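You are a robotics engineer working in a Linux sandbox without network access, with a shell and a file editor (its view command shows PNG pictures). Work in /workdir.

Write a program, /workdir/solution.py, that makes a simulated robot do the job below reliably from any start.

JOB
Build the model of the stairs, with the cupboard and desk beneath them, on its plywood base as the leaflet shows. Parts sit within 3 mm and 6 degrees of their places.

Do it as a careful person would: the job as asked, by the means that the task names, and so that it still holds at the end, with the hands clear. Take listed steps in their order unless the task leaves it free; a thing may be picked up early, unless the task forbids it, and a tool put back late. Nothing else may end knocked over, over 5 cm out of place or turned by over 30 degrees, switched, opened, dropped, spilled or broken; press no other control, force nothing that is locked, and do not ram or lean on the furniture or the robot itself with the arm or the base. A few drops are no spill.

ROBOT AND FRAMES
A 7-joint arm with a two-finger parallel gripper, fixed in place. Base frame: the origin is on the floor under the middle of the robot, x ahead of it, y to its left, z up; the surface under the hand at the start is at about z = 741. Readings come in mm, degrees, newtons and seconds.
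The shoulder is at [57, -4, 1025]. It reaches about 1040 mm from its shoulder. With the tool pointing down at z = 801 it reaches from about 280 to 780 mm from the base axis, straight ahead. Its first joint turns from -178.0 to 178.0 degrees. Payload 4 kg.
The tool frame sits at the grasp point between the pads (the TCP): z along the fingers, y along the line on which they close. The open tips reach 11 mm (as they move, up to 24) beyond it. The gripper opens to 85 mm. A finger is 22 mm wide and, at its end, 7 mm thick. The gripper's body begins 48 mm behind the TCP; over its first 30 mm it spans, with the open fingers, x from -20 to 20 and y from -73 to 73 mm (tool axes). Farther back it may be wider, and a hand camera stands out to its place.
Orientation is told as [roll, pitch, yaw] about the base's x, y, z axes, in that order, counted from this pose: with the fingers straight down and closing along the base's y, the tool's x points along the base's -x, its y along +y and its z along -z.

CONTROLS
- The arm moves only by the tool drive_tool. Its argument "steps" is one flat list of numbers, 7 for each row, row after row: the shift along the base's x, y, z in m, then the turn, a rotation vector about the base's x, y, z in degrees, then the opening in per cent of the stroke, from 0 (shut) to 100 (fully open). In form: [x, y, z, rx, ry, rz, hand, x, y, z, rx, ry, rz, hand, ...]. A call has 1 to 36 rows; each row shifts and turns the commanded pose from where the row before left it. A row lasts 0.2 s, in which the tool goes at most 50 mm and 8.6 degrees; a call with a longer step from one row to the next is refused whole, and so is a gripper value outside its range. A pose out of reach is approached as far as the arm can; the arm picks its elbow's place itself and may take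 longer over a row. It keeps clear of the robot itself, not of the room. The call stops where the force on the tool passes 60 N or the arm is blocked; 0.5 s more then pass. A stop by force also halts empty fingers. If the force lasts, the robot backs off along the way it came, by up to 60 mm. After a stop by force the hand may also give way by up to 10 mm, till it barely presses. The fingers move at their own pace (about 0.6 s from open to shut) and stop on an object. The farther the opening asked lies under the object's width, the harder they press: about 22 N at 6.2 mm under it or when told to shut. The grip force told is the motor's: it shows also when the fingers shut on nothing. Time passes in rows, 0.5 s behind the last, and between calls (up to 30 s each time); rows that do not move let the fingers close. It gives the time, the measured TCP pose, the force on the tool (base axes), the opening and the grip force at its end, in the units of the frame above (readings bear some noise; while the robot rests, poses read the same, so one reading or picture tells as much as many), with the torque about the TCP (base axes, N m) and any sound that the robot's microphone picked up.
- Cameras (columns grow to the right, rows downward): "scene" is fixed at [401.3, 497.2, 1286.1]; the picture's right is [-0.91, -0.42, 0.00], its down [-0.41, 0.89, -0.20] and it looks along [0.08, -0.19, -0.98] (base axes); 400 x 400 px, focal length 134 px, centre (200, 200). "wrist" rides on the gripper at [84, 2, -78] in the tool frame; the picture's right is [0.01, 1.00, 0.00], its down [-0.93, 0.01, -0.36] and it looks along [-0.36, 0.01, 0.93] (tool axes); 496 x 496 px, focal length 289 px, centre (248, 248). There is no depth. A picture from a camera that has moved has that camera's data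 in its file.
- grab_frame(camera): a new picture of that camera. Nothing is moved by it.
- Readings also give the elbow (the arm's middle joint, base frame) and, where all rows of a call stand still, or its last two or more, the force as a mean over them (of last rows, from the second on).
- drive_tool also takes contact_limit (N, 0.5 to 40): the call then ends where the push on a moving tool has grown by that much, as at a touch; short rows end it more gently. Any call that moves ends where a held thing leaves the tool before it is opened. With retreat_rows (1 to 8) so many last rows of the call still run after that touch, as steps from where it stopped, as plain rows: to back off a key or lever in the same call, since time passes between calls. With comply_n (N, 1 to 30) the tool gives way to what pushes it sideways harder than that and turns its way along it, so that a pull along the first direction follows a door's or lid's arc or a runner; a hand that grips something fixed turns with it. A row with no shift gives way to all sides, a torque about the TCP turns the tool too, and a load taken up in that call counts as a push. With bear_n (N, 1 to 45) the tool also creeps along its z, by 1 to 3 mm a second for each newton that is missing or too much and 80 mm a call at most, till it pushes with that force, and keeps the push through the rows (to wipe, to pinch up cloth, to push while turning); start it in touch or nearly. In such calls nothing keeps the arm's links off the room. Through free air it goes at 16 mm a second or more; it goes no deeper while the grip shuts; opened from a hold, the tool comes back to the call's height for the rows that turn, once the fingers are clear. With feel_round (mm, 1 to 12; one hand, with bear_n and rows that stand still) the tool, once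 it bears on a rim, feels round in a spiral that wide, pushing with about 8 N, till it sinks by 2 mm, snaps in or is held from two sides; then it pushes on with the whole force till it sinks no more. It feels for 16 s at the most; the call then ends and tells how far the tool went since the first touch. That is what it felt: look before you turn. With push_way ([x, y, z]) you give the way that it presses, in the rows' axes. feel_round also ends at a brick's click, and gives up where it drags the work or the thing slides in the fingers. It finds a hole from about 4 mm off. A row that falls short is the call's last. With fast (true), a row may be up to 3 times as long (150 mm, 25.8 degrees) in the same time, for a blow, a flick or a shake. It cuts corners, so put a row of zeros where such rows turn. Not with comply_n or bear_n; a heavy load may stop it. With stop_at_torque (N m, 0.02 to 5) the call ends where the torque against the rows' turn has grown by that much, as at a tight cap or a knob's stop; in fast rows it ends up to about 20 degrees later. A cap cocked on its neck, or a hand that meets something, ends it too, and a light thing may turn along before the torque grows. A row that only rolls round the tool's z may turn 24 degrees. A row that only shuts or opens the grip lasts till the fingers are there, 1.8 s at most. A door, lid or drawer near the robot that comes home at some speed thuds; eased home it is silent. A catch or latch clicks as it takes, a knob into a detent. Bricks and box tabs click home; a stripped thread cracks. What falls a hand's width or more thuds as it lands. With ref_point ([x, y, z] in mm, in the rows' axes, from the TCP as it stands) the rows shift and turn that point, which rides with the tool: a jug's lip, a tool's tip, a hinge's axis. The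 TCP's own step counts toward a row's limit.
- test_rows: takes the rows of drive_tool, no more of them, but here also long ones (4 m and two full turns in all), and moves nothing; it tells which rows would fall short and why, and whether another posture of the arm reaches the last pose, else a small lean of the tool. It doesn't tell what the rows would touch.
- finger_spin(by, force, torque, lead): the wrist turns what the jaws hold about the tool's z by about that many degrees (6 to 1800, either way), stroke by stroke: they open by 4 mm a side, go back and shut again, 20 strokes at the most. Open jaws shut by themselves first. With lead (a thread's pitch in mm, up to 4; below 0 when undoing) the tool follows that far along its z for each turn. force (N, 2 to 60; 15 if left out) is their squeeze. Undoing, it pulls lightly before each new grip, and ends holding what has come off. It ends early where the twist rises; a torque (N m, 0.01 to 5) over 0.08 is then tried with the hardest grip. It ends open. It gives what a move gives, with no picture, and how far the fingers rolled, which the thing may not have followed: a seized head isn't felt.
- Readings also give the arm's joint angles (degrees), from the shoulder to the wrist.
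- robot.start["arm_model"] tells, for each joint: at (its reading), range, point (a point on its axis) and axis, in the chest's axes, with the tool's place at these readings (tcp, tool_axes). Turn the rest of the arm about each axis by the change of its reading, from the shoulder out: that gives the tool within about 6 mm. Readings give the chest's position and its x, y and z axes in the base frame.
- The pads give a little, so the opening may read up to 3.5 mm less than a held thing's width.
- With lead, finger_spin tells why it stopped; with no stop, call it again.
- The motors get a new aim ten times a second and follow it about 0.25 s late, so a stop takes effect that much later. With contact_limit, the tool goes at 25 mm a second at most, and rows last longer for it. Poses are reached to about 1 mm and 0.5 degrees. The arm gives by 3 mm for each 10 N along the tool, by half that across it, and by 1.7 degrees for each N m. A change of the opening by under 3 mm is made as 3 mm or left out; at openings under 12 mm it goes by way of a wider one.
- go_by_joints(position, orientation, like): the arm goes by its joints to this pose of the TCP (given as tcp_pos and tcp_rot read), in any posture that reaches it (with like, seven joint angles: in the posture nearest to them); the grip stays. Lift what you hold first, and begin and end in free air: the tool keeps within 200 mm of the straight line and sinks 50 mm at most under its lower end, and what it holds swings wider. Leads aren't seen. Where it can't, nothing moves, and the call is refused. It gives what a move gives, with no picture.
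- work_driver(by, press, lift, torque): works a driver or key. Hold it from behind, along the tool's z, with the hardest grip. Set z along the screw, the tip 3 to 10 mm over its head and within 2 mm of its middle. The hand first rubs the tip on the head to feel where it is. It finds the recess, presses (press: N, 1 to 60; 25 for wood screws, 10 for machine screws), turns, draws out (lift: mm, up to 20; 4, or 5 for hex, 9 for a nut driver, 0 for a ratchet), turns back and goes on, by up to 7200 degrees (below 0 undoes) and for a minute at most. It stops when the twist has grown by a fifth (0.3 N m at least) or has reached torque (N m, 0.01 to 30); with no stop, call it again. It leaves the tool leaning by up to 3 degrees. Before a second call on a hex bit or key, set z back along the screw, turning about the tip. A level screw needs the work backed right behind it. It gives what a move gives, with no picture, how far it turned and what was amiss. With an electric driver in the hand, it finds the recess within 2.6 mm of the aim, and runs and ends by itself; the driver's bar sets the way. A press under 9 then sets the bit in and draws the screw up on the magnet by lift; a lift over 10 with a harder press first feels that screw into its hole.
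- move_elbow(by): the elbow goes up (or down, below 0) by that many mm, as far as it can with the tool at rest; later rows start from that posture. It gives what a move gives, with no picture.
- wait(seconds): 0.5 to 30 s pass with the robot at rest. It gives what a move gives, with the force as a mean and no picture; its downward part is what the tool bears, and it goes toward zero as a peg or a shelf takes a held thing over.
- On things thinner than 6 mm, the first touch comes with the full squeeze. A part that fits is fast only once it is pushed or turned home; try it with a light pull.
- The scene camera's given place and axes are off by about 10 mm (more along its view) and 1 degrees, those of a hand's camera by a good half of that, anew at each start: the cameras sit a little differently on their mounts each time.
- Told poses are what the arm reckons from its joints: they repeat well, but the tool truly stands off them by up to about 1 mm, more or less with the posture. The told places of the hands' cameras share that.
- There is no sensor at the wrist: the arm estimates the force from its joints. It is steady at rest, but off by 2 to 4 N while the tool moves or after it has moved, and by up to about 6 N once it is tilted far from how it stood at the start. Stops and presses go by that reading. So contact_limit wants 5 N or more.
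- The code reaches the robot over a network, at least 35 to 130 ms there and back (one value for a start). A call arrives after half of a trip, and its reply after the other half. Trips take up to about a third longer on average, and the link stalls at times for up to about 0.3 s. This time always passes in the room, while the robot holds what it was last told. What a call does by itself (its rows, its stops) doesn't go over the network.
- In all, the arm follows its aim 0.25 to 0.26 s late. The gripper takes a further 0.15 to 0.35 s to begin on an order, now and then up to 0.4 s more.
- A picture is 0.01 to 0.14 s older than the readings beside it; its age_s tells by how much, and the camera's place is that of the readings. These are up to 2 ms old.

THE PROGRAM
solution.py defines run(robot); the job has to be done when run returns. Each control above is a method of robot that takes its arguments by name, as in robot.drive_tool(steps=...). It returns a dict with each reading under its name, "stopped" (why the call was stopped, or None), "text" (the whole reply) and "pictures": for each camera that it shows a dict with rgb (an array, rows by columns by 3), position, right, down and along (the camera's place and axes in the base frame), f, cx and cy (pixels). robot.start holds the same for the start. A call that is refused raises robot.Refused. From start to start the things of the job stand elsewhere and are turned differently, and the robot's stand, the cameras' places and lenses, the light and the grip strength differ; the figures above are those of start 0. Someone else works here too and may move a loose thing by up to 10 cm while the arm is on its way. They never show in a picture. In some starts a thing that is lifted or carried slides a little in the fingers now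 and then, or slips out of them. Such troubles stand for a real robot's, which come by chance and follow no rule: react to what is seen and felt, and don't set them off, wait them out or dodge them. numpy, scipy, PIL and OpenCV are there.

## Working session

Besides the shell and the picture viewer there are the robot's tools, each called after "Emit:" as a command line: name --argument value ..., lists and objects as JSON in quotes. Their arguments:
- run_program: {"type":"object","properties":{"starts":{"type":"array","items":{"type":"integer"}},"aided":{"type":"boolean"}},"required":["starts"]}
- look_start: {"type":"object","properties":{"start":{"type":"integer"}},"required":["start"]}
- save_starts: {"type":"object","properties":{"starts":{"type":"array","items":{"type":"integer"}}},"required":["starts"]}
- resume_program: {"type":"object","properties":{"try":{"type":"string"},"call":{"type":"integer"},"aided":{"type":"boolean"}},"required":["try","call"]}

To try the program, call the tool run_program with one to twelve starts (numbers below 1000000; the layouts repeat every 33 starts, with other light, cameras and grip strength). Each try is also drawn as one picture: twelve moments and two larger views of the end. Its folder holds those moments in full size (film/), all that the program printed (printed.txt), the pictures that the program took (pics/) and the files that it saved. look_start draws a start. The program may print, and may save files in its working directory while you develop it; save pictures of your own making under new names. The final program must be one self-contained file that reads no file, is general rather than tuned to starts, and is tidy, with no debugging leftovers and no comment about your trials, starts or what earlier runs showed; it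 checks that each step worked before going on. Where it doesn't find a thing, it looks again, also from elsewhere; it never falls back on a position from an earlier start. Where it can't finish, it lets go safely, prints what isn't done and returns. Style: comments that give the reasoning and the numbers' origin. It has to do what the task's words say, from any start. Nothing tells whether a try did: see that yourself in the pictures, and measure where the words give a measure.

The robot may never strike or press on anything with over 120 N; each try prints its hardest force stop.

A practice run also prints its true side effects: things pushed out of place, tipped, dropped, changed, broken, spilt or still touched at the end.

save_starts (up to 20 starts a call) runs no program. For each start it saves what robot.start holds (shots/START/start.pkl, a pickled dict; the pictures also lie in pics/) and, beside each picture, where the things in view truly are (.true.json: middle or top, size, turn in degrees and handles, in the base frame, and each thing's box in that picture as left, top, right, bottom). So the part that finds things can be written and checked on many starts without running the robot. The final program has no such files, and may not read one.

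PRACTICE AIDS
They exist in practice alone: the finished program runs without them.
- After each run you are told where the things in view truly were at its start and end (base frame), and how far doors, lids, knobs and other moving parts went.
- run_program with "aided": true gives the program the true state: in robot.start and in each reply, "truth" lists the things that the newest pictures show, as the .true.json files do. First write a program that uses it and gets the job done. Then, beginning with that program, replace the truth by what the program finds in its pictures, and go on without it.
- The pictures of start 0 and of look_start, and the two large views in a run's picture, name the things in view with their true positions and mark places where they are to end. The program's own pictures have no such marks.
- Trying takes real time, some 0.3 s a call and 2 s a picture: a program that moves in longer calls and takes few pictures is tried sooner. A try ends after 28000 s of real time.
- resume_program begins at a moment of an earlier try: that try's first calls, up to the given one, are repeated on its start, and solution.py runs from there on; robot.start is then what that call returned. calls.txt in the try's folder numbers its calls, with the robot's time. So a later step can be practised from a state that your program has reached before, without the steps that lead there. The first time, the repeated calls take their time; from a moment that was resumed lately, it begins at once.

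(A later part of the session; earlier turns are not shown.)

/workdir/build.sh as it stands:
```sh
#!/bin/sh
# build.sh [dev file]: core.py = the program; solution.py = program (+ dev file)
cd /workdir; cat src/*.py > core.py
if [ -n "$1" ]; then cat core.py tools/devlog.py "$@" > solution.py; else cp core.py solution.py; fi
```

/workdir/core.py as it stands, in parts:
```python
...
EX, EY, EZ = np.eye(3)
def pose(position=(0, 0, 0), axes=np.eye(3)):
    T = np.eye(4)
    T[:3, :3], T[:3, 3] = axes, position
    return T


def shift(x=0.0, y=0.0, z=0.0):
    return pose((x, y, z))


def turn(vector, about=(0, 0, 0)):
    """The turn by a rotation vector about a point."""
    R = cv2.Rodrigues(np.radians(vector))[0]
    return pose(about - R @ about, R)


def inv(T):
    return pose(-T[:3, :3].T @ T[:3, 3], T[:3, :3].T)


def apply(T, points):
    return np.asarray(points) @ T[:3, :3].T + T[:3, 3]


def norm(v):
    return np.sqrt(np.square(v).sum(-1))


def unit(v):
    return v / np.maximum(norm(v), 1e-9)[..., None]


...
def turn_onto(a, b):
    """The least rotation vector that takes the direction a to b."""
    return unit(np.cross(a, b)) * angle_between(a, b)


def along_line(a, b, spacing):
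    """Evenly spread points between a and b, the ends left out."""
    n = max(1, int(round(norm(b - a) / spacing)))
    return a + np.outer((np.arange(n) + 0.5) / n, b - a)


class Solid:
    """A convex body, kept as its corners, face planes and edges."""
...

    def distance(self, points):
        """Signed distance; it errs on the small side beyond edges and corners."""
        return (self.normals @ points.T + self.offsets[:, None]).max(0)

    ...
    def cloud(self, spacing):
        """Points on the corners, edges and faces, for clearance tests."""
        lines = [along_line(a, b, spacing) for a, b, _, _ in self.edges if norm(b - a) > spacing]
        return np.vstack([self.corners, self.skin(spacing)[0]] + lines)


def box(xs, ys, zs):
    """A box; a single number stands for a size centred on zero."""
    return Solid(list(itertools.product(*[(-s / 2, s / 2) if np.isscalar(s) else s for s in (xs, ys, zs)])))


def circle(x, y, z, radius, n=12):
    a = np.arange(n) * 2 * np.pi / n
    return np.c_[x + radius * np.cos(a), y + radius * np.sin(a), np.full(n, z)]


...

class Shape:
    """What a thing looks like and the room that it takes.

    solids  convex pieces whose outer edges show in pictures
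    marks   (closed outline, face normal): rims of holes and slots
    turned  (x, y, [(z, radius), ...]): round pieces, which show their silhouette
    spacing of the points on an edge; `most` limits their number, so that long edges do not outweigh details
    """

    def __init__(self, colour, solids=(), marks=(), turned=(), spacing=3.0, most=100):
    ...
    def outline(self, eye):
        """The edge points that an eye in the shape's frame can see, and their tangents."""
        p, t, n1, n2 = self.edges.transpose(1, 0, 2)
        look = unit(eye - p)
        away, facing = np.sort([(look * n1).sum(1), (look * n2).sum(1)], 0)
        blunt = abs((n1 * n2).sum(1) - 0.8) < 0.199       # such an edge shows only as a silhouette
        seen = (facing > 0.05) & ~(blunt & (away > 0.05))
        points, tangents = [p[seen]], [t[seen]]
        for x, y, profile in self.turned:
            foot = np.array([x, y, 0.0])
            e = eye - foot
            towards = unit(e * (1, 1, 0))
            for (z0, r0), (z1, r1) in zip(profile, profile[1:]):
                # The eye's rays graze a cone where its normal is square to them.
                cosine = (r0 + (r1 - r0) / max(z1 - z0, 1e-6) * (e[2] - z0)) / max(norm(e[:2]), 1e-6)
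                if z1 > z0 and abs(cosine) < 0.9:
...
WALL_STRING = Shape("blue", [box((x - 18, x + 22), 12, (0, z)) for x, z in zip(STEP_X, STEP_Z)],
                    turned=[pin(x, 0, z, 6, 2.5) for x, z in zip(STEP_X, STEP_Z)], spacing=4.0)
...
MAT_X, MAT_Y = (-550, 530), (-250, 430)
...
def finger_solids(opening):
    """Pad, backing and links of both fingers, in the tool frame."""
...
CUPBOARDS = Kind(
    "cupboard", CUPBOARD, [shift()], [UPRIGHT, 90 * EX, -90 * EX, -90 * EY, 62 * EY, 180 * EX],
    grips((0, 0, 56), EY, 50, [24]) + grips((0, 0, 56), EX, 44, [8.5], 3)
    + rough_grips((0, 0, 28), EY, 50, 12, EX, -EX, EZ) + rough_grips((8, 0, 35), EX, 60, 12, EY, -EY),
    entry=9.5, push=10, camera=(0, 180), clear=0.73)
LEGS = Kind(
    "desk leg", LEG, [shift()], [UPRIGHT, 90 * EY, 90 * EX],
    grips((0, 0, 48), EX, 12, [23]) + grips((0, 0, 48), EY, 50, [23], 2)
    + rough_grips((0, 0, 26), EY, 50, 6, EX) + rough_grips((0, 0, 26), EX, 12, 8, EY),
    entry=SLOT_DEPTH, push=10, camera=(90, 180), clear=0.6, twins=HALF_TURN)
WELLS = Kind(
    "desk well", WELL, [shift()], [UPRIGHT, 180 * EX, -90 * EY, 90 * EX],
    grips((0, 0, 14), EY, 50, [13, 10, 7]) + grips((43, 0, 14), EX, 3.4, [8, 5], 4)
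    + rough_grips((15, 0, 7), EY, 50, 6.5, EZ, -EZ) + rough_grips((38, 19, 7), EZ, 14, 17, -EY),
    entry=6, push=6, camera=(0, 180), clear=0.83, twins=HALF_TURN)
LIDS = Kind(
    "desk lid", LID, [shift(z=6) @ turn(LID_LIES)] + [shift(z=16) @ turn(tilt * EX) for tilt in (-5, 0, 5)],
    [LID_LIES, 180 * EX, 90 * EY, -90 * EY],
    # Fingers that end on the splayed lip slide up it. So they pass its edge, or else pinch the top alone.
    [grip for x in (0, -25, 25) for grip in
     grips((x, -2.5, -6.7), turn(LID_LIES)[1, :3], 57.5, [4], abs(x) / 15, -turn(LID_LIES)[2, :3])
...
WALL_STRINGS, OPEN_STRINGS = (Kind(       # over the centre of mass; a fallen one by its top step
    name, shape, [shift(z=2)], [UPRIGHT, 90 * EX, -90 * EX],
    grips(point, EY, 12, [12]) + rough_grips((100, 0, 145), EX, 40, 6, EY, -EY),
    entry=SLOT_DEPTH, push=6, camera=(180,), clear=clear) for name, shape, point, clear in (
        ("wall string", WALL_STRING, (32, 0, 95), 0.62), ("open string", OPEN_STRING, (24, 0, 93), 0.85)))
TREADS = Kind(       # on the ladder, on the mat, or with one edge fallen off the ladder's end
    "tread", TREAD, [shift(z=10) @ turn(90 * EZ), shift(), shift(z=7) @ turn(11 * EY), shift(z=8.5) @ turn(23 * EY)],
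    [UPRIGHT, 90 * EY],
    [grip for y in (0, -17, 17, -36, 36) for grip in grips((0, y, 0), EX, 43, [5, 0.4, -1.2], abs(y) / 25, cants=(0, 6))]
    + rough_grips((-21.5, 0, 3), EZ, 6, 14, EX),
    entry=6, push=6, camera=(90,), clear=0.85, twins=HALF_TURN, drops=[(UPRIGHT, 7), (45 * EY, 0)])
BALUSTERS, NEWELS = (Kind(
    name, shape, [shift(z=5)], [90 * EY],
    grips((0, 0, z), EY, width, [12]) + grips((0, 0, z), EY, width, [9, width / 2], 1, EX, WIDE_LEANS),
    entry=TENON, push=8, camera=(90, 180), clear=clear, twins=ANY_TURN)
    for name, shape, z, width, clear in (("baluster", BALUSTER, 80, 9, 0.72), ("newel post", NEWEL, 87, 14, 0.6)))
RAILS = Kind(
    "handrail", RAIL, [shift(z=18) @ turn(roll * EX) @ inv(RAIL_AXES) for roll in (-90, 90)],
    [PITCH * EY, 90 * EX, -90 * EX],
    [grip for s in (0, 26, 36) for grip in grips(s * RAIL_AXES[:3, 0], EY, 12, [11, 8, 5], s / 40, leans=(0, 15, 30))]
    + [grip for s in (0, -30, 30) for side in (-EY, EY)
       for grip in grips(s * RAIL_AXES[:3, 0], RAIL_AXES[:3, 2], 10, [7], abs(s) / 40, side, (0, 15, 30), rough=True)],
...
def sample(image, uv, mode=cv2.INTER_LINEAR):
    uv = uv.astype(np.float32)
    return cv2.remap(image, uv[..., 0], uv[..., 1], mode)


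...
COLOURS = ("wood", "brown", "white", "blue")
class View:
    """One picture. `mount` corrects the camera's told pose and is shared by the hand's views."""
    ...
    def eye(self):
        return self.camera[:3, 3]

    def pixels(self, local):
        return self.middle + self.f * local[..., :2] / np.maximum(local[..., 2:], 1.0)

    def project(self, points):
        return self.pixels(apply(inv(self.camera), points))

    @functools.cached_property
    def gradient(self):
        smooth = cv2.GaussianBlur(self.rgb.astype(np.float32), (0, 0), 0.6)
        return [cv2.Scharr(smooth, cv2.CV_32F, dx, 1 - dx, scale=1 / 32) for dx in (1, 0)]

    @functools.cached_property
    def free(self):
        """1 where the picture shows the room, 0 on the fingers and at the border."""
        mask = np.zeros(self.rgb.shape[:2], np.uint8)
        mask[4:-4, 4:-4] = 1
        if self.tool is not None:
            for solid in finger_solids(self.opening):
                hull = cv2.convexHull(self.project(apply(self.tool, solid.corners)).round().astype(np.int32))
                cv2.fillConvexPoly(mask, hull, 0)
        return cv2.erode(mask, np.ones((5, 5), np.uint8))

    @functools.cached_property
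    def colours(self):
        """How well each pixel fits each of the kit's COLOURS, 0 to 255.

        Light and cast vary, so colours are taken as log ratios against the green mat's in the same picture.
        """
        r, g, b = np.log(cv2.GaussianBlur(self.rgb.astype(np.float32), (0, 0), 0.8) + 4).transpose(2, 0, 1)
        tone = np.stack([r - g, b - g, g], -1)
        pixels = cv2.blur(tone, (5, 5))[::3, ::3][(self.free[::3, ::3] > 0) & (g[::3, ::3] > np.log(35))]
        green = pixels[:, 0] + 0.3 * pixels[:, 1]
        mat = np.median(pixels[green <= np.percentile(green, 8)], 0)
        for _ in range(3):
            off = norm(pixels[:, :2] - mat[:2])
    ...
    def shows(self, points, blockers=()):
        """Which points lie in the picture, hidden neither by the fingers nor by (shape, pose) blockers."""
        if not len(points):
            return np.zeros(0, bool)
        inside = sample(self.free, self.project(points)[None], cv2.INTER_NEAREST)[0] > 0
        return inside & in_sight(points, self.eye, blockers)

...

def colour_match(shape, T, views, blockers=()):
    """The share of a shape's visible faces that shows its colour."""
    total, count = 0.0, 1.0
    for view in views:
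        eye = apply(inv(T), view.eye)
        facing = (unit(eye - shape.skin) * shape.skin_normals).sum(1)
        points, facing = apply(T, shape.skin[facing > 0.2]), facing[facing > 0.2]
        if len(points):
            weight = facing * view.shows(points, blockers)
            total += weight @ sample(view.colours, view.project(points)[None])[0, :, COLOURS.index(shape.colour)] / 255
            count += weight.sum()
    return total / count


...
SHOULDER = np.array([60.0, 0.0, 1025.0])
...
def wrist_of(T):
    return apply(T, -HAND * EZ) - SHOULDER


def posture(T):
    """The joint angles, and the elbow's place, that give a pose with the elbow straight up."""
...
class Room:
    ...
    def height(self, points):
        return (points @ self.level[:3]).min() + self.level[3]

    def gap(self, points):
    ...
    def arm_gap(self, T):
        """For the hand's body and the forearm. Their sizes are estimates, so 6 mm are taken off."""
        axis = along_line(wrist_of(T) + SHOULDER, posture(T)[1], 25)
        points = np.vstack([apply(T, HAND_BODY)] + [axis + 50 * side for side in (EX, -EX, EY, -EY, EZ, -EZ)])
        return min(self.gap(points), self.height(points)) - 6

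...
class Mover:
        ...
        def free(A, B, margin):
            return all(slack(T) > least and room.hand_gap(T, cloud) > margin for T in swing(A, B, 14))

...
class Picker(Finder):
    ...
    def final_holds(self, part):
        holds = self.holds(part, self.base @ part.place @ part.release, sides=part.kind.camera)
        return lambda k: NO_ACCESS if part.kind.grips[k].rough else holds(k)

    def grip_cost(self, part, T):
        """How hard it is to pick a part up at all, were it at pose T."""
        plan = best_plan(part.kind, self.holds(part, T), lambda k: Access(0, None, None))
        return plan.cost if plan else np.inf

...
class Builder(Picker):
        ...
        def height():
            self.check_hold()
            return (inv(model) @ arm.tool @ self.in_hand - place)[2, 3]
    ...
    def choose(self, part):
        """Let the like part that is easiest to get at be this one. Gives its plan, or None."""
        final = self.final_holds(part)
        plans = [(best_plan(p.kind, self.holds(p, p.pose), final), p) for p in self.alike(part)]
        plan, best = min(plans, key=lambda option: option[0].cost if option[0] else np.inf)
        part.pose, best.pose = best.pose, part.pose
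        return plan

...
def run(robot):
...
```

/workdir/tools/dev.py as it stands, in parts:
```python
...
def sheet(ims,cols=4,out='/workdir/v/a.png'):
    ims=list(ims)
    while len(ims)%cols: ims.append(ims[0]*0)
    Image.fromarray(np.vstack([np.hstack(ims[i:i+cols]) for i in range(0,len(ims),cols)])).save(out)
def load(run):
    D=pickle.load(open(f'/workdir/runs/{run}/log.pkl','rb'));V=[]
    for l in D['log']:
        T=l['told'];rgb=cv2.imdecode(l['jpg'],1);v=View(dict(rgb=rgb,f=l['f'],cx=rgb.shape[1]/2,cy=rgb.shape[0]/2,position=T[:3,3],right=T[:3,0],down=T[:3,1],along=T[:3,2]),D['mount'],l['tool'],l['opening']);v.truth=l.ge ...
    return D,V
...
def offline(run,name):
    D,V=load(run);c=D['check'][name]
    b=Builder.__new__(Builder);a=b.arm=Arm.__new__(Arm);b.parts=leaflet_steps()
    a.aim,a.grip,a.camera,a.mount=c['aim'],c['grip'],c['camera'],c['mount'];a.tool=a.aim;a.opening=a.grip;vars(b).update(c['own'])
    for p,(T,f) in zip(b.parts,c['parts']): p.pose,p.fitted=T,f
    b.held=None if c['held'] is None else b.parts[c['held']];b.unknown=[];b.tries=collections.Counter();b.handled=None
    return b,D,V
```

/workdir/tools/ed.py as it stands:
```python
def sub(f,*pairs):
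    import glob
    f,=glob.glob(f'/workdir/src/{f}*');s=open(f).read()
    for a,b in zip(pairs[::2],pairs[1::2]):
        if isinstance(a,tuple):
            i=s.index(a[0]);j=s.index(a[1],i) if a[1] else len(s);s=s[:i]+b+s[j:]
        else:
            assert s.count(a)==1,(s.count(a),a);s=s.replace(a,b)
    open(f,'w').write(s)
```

View /workdir/v/a.png

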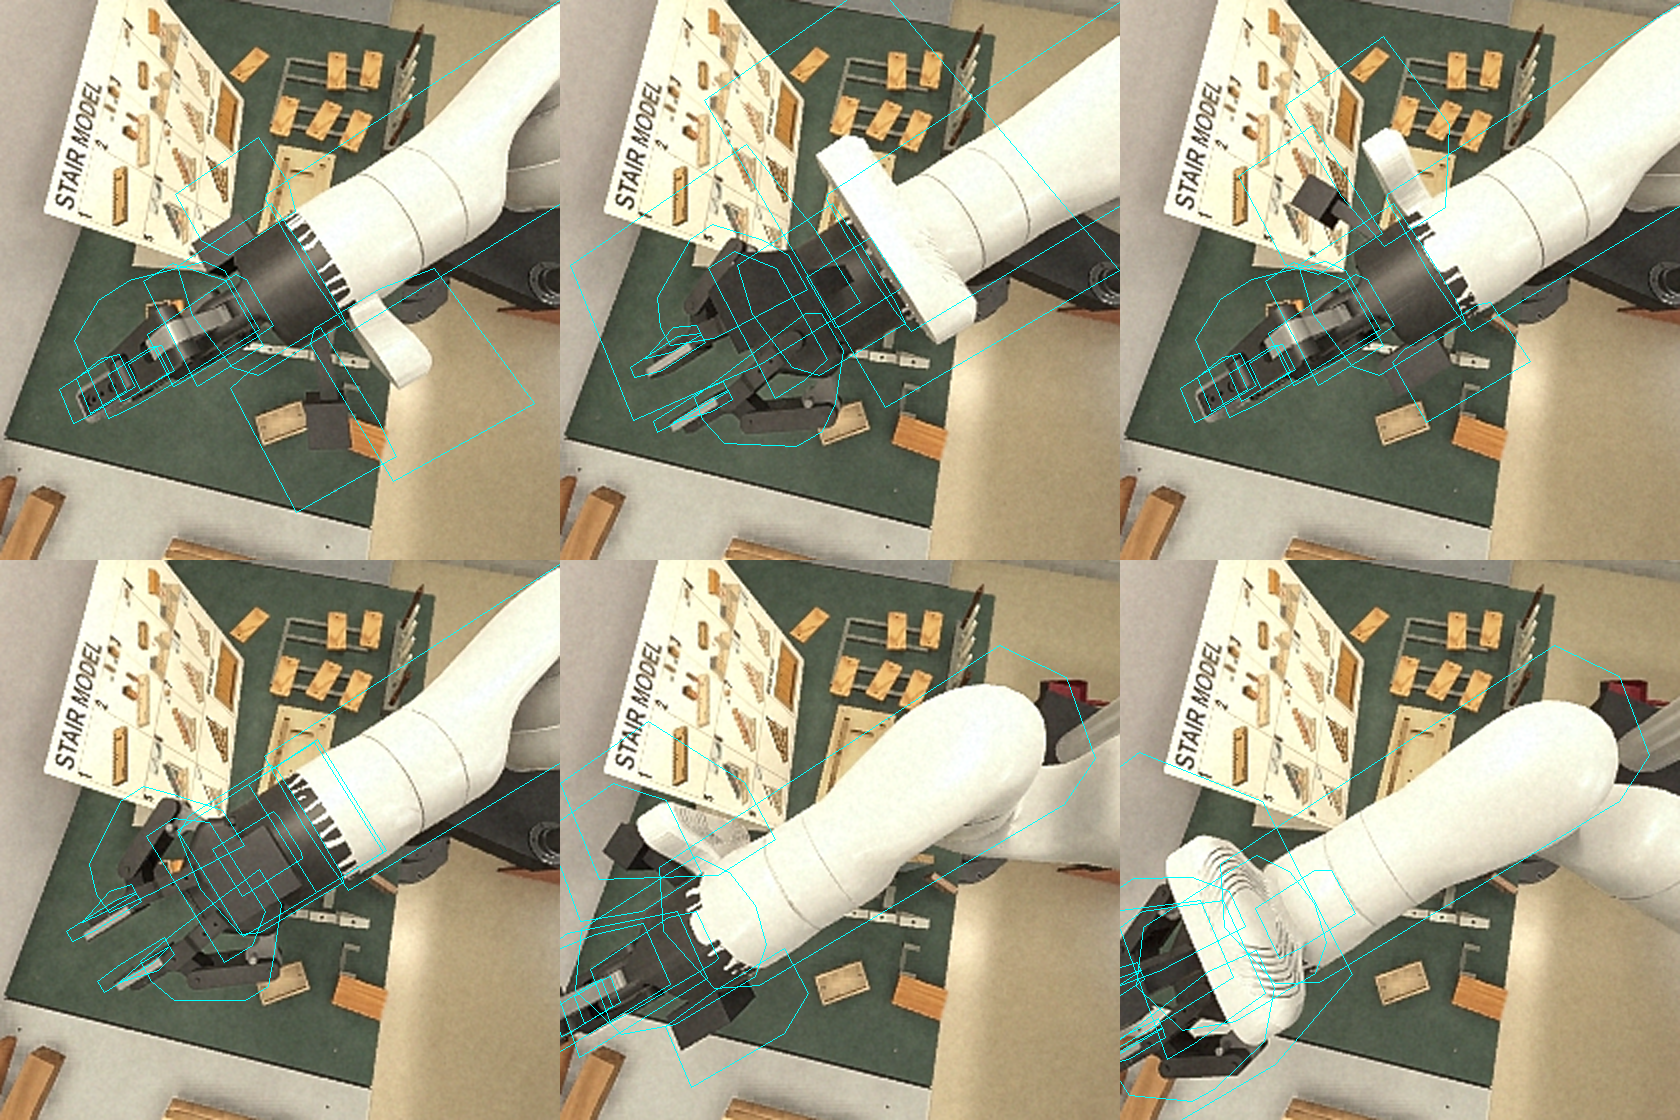

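```bash
cd /workdir/tools; cat > t22.py <<'E'
from dev import *
P=pickle.load(open('../runs/020_start0/hand.pkl','rb'));ims=[]
def cyl(zs,r): return Solid(np.vstack([circle(0,0,z,r,24) for z in zs]))
cam=Solid(apply(shift(84,2,-78)@turn(-21*EY),box(22,30,(-22,0)).corners))
S=[box(40, 76, (-85, -62)), cyl((-140, -85), 37.5),cyl((-225, -140), 35), cyl((-345, -225), 42),cam,box((36,85),16,(-116,-104)), box((35, 72), 90, (-156, -136)), box((-56, -36), 40, (-125, -82))]+finger_solids(30)
off=np.array(eval(sys.argv[1]))
for p,T,j in P[:4]:
    v=View(p,shift(*off));k=4;c=(v.project(apply(T,[0,0,-95]))-100).astype(int);im=cv2.resize((255*(v.rgb[c[1]+20:c[1]+180,c[0]:c[0]+200]/255.)**.7).astype(np.uint8),None,fx=k,fy=k,interpolation=cv2.INTER_CUBIC)
    for s in S:
        h=cv2.convexHull(((v.project(apply(T,s.corners))-c-(0,20)+.5)*k).astype(np.int32));cv2.polylines(im,[h],True,(0,255,255),1)
    ims.append(im)
sheet(ims,2)
E
python3 t22.py "(2,3,-12)"
```

```text
(no output)
```

View /workdir/v/a.png

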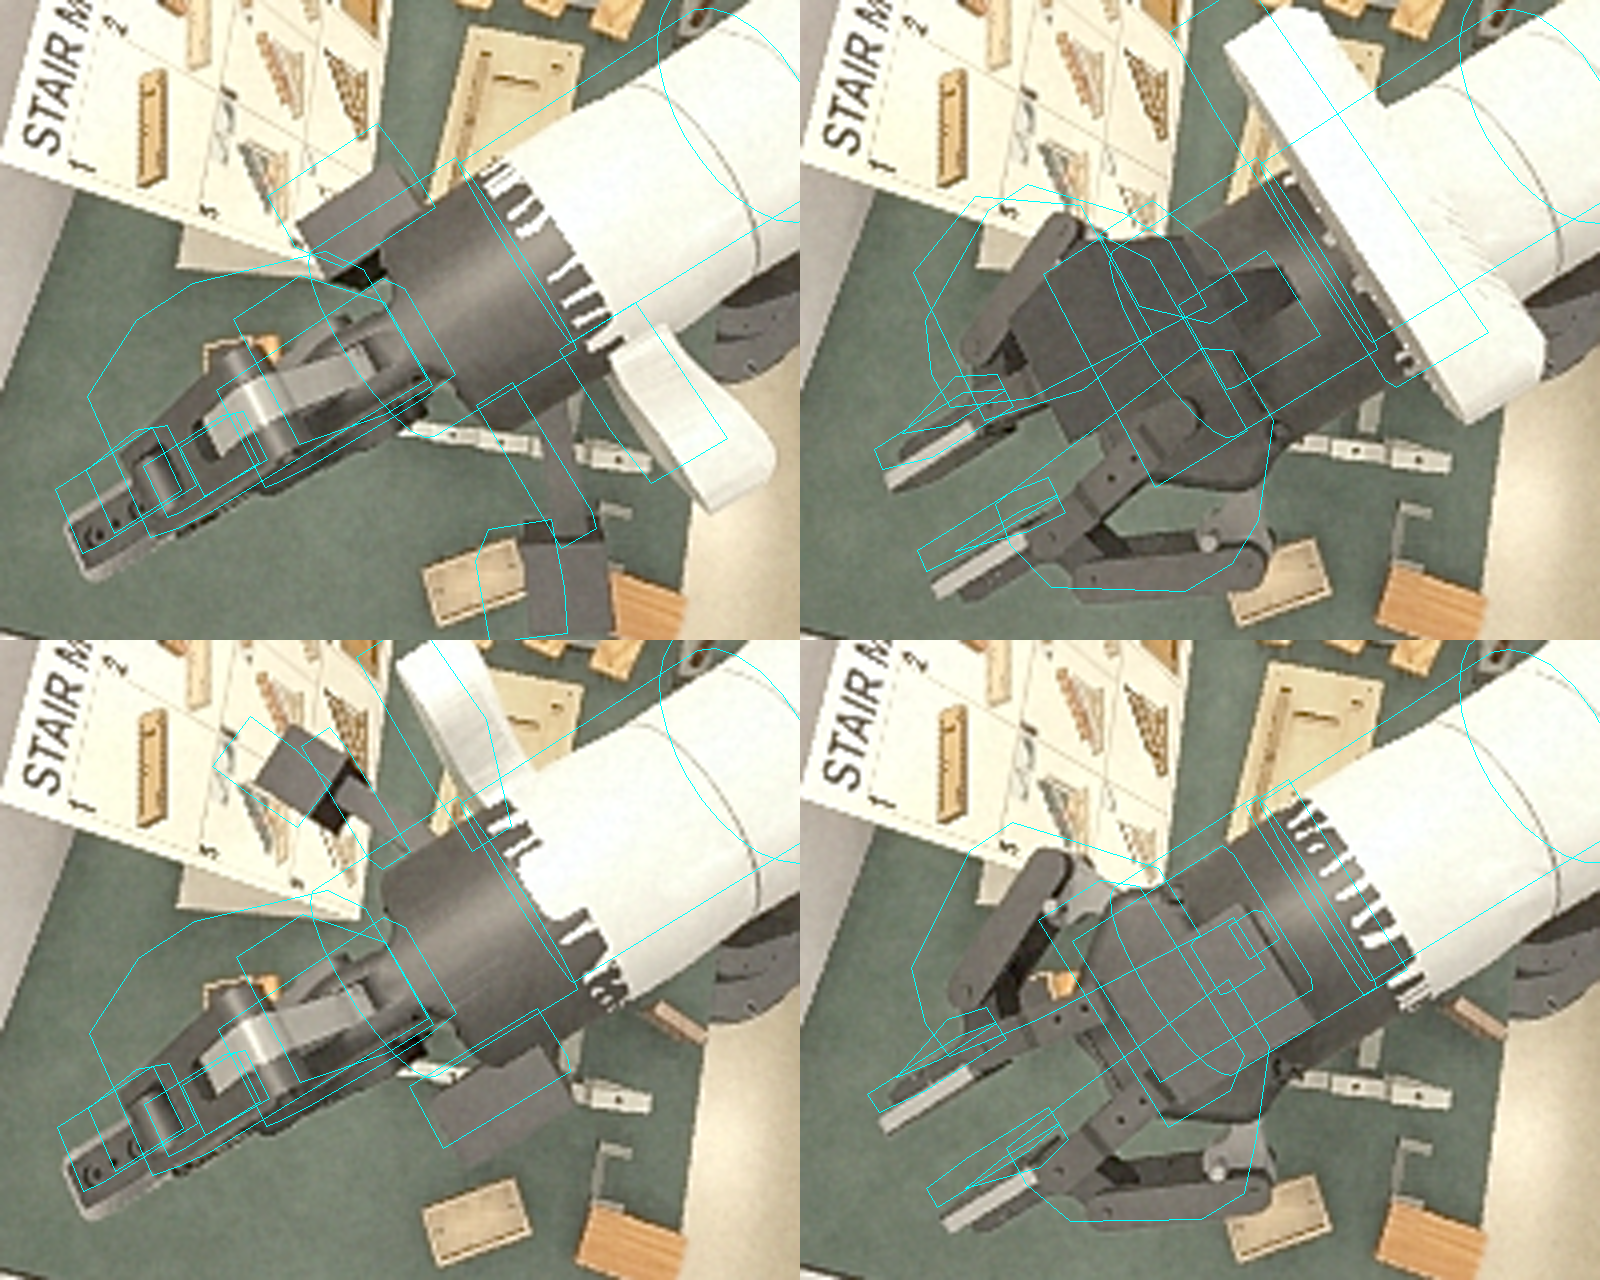

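```bash
cd /workdir/tools; python3 - <<'E'
s=open('t22.py').read()
i=s.index('cam=');j=s.index('off=')
s=s[:i]+"S=[box(42, 80, (-90, -60)),cyl((-225,-84),38),cyl((-348,-225),45),box((72,106),36,(-114,-76)),box((36,85),20,(-120,-104)),box((35,75),94,(-165,-135)),box((-58,-36),44,(-128,-82))]+finger_solids(30)\n"+s[j:]
s=s.replace('P[:4]','P').replace('k=4','k=2.2').replace('[0,0,-95]))-100','[0,0,-110-110*(len(ims)>3)]))-120').replace('c[1]+180','c[1]+220').replace('c[0]+200','c[0]+240').replace('ims,2)','ims,3)')
open('t22.py','w').write(s)
E
python3 t22.py "(-3.5,-4.5,-9)"
```

```text
(no output)
```

View /workdir/v/a.png

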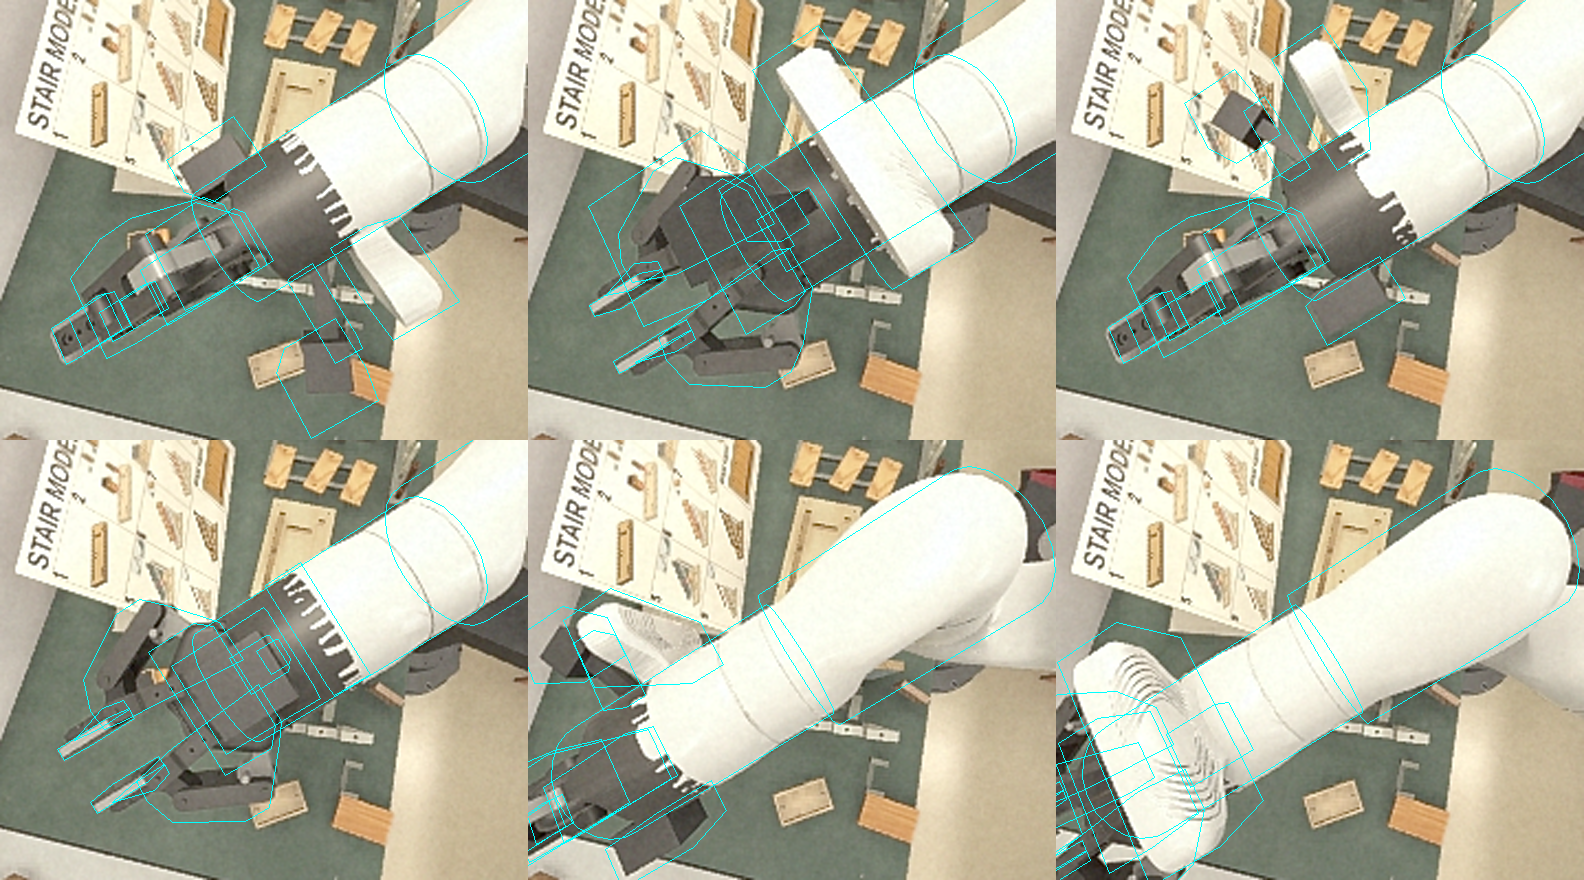

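```bash
cd /workdir/tools; python3 - <<'E'
from ed import sub
sub('20',('# Palm, wrist, the two','@functools.lru_cache'),'''# Palm, wrist, camera, its bracket, the arm's own camera housing and the cable box, in the tool frame,
# as the fixed camera shows them. The link behind the wrist is flattened and does not turn with the tool.
HAND_BODY = np.vstack([solid.cloud(11) for solid in (
    box(42, 80, (-90, -60)), Solid(np.vstack([circle(0, 0, z, 39) for z in (-225, -84)])),
    box((72, 106), 40, (-114, -74)), box((36, 85), 20, (-120, -104)),
    box((35, 75), 94, (-165, -135)), box((-59, -36), 44, (-128, -82)))])
WRIST_LINK = np.vstack([circle(0, 0, z, 39, 18) * (1, 1 + min(-z - 225, 60) / 200, 1) for z in range(-240, -350, -15)])


''')
sub('60',('    def arm_gap(','    def hand_gap'),'''    def arm_gap(self, T):
        """For the hand's body and the forearm. Their sizes are less sure, so 4 mm are taken off."""
        joints, elbow = posture(T)
        axis = along_line(wrist_of(T) + SHOULDER, elbow, 25)
        points = np.vstack([apply(T, HAND_BODY), apply(T @ turn(joints[6] * EZ), WRIST_LINK)]
                           + [axis + 52 * side for side in (EX, -EX, EY, -EY, EZ, -EZ)])
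        return min(self.gap(points), self.height(points)) - 4

''')
E
cd ..; ./build.sh; cd tools; python3 -c "
from dev import *
print(len(HAND_BODY),cv2.__version__,hasattr(cv2,'createLineSegmentDetector'))
for k in (CUPBOARDS,LEGS,WELLS,LIDS,WALL_STRINGS,OPEN_STRINGS,TREADS,BALUSTERS,NEWELS,RAILS): print(k.name,len(k.grips),len(k.shape.edges),len(k.shape.cloud),len(k.shape.solids))
"; python3 why.py 017_start18:0:0 017_start19:2:2 | cut -c1-130; python3 - <<'E'
import cProfile,pstats
from dev import *
b,D,V=offline('017_start19','10r2');p=b.parts[10]
cProfile.run('print(b.grip_cost(p,p.pose),b.grip_cost(p,b.parts[11].pose));b.final_holds(p);b.choose(b.parts[12])','/tmp/p');pstats.Stats('/tmp/p').sort_stats('cumtime').print_stats(14)
E
```

```text
1280 4.12.0 True
cupboard 118 328 436 4
desk leg 64 188 208 3
desk well 124 334 516 5
desk lid 102 330 538 3
wall string 34 497 1692 18
open string 34 599 944 7
tread 648 244 240 1
baluster 50 132 208 7
newel post 50 168 296 10
handrail 150 478 496 3
cupboard (-349.0 198.3 0.5 | 0.2 -0.1 -152.0) r 872
  g111 w44 c4.5 lean 30 reach 0 table 49.2 fing 19.5 BALUSTER arm -6.6 WALL_STRING [  7.  49. -14.] 712
  g115 w44 c5.2 lean 45 reach -1 table 49.2 fing -1.9 WALL_STRING arm -9.6 WALL_STRING [ 34.  15. -42.] 642
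  g110 w44 c4.5 lean 30 reach 0 table 49.2 fing 19.5 BALUSTER arm -9.8 WALL_STRING [  7.  49. 166.] 712
  g63 w60 c2.8 lean 54 reach -4 table 27.8 fing -2.3 WALL_STRING arm -9.8 WALL_STRING [ 118.   12. -126.] 620
desk well (-337.6 40.3 -0.5 | -0.0 0.0 -74.1) r 757
  g24 w50 c2.0 lean 20 reach 22 table 1.2 fing -6.4 WALL_STRING arm -6.2 WALL_STRING [  8.  37. -19.] 633
  g3 w50 c0.8 lean 15 reach 36 table 1.7 fing -6.5 WALL_STRING arm 2.6 WALL_STRING [  4.  51. -15.] 674
  g4 w50 c0.8 lean 15 reach 36 table 1.7 fing -6.5 WALL_STRING arm 2.6 WALL_STRING [  4.  51. -15.] 674
  g35 w50 c2.2 lean 15 reach 37 table 4.7 fing -6.5 WALL_STRING arm 2.6 WALL_STRING [  4.  52. -15.] 675
inf inf
Mon Jan  4 14:37:43 2027    /tmp/p

         1058256 function calls in 1.656 seconds

   Ordered by: cumulative time
   List reduced from 171 to 14 due to restriction <14>

   ncalls  tottime  percall  cumtime  percall filename:lineno(function)
        1    0.000    0.000    1.656    1.656 {built-in method builtins.exec}
        1    0.000    0.000    1.656    1.656 <string>:1(<module>)
        6    0.002    0.000    1.648    0.275 /workdir/core.py:1443(best_plan)
     1305    0.001    0.000    1.646    0.001 /workdir/core.py:1484(<lambda>)
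     1305    0.029    0.000    1.645    0.001 /workdir/core.py:1455(access)
     2975    0.194    0.000    0.911    0.000 /workdir/core.py:983(gap)
        2    0.000    0.000    0.863    0.431 /workdir/core.py:1490(grip_cost)
        1    0.000    0.000    0.793    0.793 /workdir/core.py:1913(choose)
     2265    0.002    0.000    0.509    0.000 /workdir/core.py:1476(<genexpr>)
     4489    0.054    0.000    0.462    0.000 /workdir/core.py:828(posture)
   110354    0.396    0.000    0.396    0.000 {method 'reduce' of 'numpy.ufunc' objects}
     3318    0.010    0.000    0.386    0.000 /workdir/core.py:841(slack)
     4586    0.012    0.000    0.218    0.000 /workdir/core.py:208(distance)
    35896    0.112    0.000    0.179    0.000 /workdir/core.py:114(distance)
```

```bash
cd /workdir/tools; python3 - <<'E'
from ed import sub
sub('10','''    def distance(self, points):
        return np.min([s.distance(points) for s in self.solids], 0)
''','''    @functools.cached_property
    def wire(self):
        """Like edges, but a round piece counts as a prism."""
        return self.edges if self.flat_sided else np.vstack([
            np.stack(np.broadcast_arrays(along_line(a, b, 4), EZ, n1, n2), 1)
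            for solid in self.solids for a, b, n1, n2 in solid.edges if a[2] != b[2]])

    @functools.cached_property
    def lines(self):
        """The ends of the straight edges, with pieces that lie in line joined."""
        if not self.flat_sided:
            return [np.array([(self.high[0], 0, z) for z in (0, self.high[2])])]
        pieces = collections.defaultdict(list)
        for p, t, _, _ in self.edges:
            t = t * np.sign(t @ (1, 0.1, 0.01))
            pieces[tuple(np.round(np.r_[10 * t, np.cross(p, t)] + 0.01))].append((p @ t, *p))
        return [np.array([min(points), max(points)])[:, 1:] for points in pieces.values()]

    def distance(self, points):
        return np.min([s.distance(points) for s in self.solids], 0)
''',('''        p, t, n1, n2 = self.edges.transpose(1, 0, 2)
        look''','''        points, tangents = [p[seen]]'''),'''        p, t, n1, n2 = self.edges.transpose(1, 0, 2)
        seen = edge_shows(unit(eye - p), n1, n2)
''','''class Shape:
''','''def edge_shows(look, n1, n2):
    """Whether the edge between faces with these normals can be seen from the direction `look`."""
    a, b = (look * n1).sum(-1), (look * n2).sum(-1)
    blunt = abs((n1 * n2).sum(-1) - 0.8) < 0.199       # such an edge shows only as a silhouette
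    return (np.maximum(a, b) > 0.05) & ~(blunt & (np.minimum(a, b) > 0.05))


class Shape:
''')
sub('40','''def colour_match(''','''class Sketch:
    """The straight edges that several views show over the mat, located in space. They find a thing at any tilt."""

    def __init__(self, views, top):
        self.views, self.top = views, top
        self.directions = {view: self.edge_directions(view) for view in views}
        found = [self.locate(view, ends) for view in views for ends in self.segments(view)]
        self.edges = []
        for _, ends, view in sorted(filter(None, found), key=lambda edge: -edge[0]):
            if all(min(norm(ends - other).max(), norm(ends - other[::-1]).max()) > 9 for other, _ in self.edges):
                self.edges.append((ends, view))

    @staticmethod
    def edge_directions(view):
        """Cosine and sine of twice the edges' angle, spread over a few pixels."""
        gx, gy = view.gradient
        xx, yy, xy = ((a * b).sum(2) for a, b in ((gx, gx), (gy, gy), (gx, gy)))
        weight = view.free / (xx + yy + 9.0 ** 2)
        return cv2.GaussianBlur(np.dstack([(yy - xx) * weight, -2 * xy * weight]), (0, 0), 1.1)

    @staticmethod
    def segments(view):
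        """The longest straight edges in a picture that are not blotted out. Red sets the kit off the mat best."""
        lines = cv2.createLineSegmentDetector().detect(view.rgb[..., 0].copy())[0]
        lines = [] if lines is None else sorted(lines.reshape(-1, 2, 2), key=lambda ends: -norm(ends[1] - ends[0]))
        return [ends for ends in lines if norm(ends[1] - ends[0]) > 12 and
                sample(view.free, along_line(*ends, 2)[None], cv2.INTER_NEAREST).mean() > 0.6][:50]

    def agreement(self, view, uv, along):
        """How well the picture's edges at the pixels uv run along the given directions, -1 to 1."""
        cosine, sine = np.moveaxis(sample(self.directions[view], uv), -1, 0)
        x, y = np.moveaxis(along, -1, 0)
        return (cosine * (x * x - y * y) + sine * 2 * x * y) / (x * x + y * y + 1e-9)

    def nearest_views(self, point):
        seeing = [view for view in self.views if view.project(point).min() > 0 and view.project(point).max() < len(view.rgb)]
        return sorted(seeing, key=lambda view: norm(view.eye - point))[:5]

    def locate(self, view, ends):
        """Slide a segment's ends along their rays till the other views agree: (merit, ends, view), or None."""
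        rays = np.c_[(ends - view.middle) / view.f, np.ones(2)]
        tracks = []
        for ray in rays:
            points = apply(view.camera, ray / np.arange(1 / 600, 1 / 90, 5e-5)[:, None])      # steps of some 2 pixels
            local = apply(inv(self.top), points)
            tracks.append(points[((local > (MAT_X[0], MAT_Y[0] + 8, -2)) & (local < (MAT_X[1], MAT_Y[1], 240))).all(1)])
        if not all(map(len, tracks)):
            return None
        others = [other for other in self.nearest_views(tracks[0][:30].mean(0)) if other is not view]
        score, share = np.zeros((len(tracks[0]), len(tracks[1]))), np.linspace(0.05, 0.95, 8, dtype=np.float32)[:, None]
        for other in others:
            a, b = (other.project(track).astype(np.float32) for track in tracks)
            along = (b - a[:, None])[:, :, None]
            uv = a[:, None, None] + share * along
            score += self.agreement(other, uv, along).mean(2) / (len(others) + 0.5)
        i, j = np.unravel_index(score.argmax(), score.shape)
        found = np.array([tracks[0][i], tracks[1][j]])
        return score[i, j] * norm(ends[1] - ends[0]) ** 0.3, found, view

    def scores(self, shape, poses, views, count):
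        """A quick score for many poses, from about `count` edge points and the colour."""
        p, t, n1, n2 = np.random.default_rng(0).permutation(shape.wire)[:count].astype(np.float32).transpose(1, 0, 2)
        skin = shape.skin[::max(4 * len(shape.skin) // count, 1)]
        total, weights, tint = 0.0, count / 10, 0.0
        for view in views:
            M = (inv(view.camera) @ poses).astype(np.float32)
            R, origin = M[:, :3, :3].transpose(0, 2, 1), M[:, None, :3, 3]
            uv = view.pixels(p @ R + origin)
            weight = edge_shows(unit(-origin @ M[:, :3, :3] - p), n1, n2)
            total += (weight * self.agreement(view, uv, view.pixels((p + t) @ R + origin) - uv)).sum(1)
            weights += weight.sum(1)
            tint += sample(view.colours, view.pixels(skin @ R + origin))[..., COLOURS.index(shape.colour)].mean(1)
        return total / weights + 0.25 * tint / 255 / len(views)

    def candidates(self, shape, keep):
        """Poses that lay one of the shape's edges on a located one, and are rolled about it to fit the views best."""
        found, count = [], 32 if shape.flat_sided else 100
        for ends, view in self.edges[:30]:
            length, poses = norm(ends[1] - ends[0]), []
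            onto = pose(ends[0]) @ turn(turn_onto(EZ + 1e-3 * EX, ends[1] - ends[0]))
            for a, b in (line[::way] for line in shape.lines for way in (1, -1)):
                spare = norm(b - a) - length
                if -9 < spare < 1.5 * length:
                    upright = turn(turn_onto(b - a + 1e-3, EZ)) @ pose(-a)
                    steps = int(norm(apply(upright, shape.corners)[:, :2]).max() * 1.6) + 1
                    rolls = np.tile(np.eye(4), (steps, 1, 1))
                    rolls[:, :3, :3] = Rotation.from_euler("z", np.arange(steps)[:, None] * 2 * np.pi / steps).as_matrix()
                    slides = np.linspace(0, spare, 12 if not shape.flat_sided else 2) if spare > 3 else [spare / 2]
                    poses += [onto @ rolls @ (shift(z=-slide) @ upright) for slide in slides]
            if poses:
                poses = np.vstack(poses)
                heights = inv(self.top)[2] @ poses
                poses = poses[(heights[:, :3] @ shape.corners.T).min(1) + heights[:, 3] > -6]
            if len(poses):
                poses = poses[np.argsort(-self.scores(shape, poses, [view], count))[:300]]
                scores = self.scores(shape, poses, self.nearest_views(ends.mean(0)) or [view], 4 * count)
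                found += [(scores[k], poses[k]) for k in np.argsort(-scores)[:3]]
        return [T for _, T in sorted(found, key=lambda s: -s[0])[:keep]]


def colour_match(''')
sub('30','''    uv = uv.astype(np.float32)
    return cv2.remap(image, uv[..., 0], uv[..., 1], mode)''','''    """The image's values at any array of pixels; 0 outside it."""
    flat = uv.reshape(1, -1, 2).astype(np.float32)
    values = [cv2.remap(image, flat[:, k:k + 30000], None, mode)[0] for k in range(0, flat.shape[1], 30000)]
    return np.concatenate(values).reshape(uv.shape[:-1] + image.shape[2:])''')
E
cd ..; ./build.sh; cd tools; cat > t23.py <<'E'
# wall string colour statistics
from dev import *
import glob
for r in ['015_start0','011_start1','017_start2','012_start3','012_start4','011_start5','011_start6','013_start7','014_start8','013_start9','013_start10','015_start11','011_start12','015_start13','015_start14','015_start15','017_start16','017_start17','017_start18','017_start19']:
    D,V=load(r);out=[]
    for j,n,T in [m for m in D['marks'] if m[1]=='WALL_STRING']:
        v=V[j];s=WALL_STRING;k=((unit(apply(inv(T),v.eye)-s.skin)*s.skin_normals).sum(1)>.4)&(abs(s.skin_normals[:,1])>.9)
        P=apply(T,s.skin[k]);P=P[v.shows(P,[(getattr(sys.modules['core'],a),U) for i,a,U in D['marks'] if i==j and a!=n])]
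        if len(P)<60: continue
        rr,g,b=np.log(cv2.GaussianBlur(v.rgb.astype(np.float32),(0,0),.8)+4).transpose(2,0,1);tone=np.stack([rr-g,b-g,g],-1)
        px=cv2.blur(tone,(5,5))[::3,::3][(v.free[::3,::3]>0)&(g[::3,::3]>np.log(35))];gr=px[:,0]+.3*px[:,1];mat=np.median(px[gr<=np.percentile(gr,8)],0)
        for _ in range(3): off=norm(px[:,:2]-mat[:2]);mat=np.median(px[off<=max(.05,off.min())],0)
        out.append(np.median(sample(tone-mat,v.project(P)),0))
    if out: print(r,len(out),*np.percentile(out,[10,90],axis=0).T)
E
python3 t23.py
```

```text
015_start0 6 [0.03 0.15] [0.02 0.09] [-0.7  0. ]
011_start1 5 [0.08 0.19] [0.11 0.21] [-0.22  0.01]
017_start2 6 [0.12 0.14] [0.17 0.2 ] [-0.39  0.04]Traceback (most recent call last):
  File "/workdir/tools/t23.py", line 5, in <module>
    D,V=load(r);out=[]
        ~~~~^^^
  File "/workdir/tools/dev.py", line 29, in load
    D=pickle.load(open(f'/workdir/runs/{run}/log.pkl','rb'));V=[]
EOFError: Ran out of input
```

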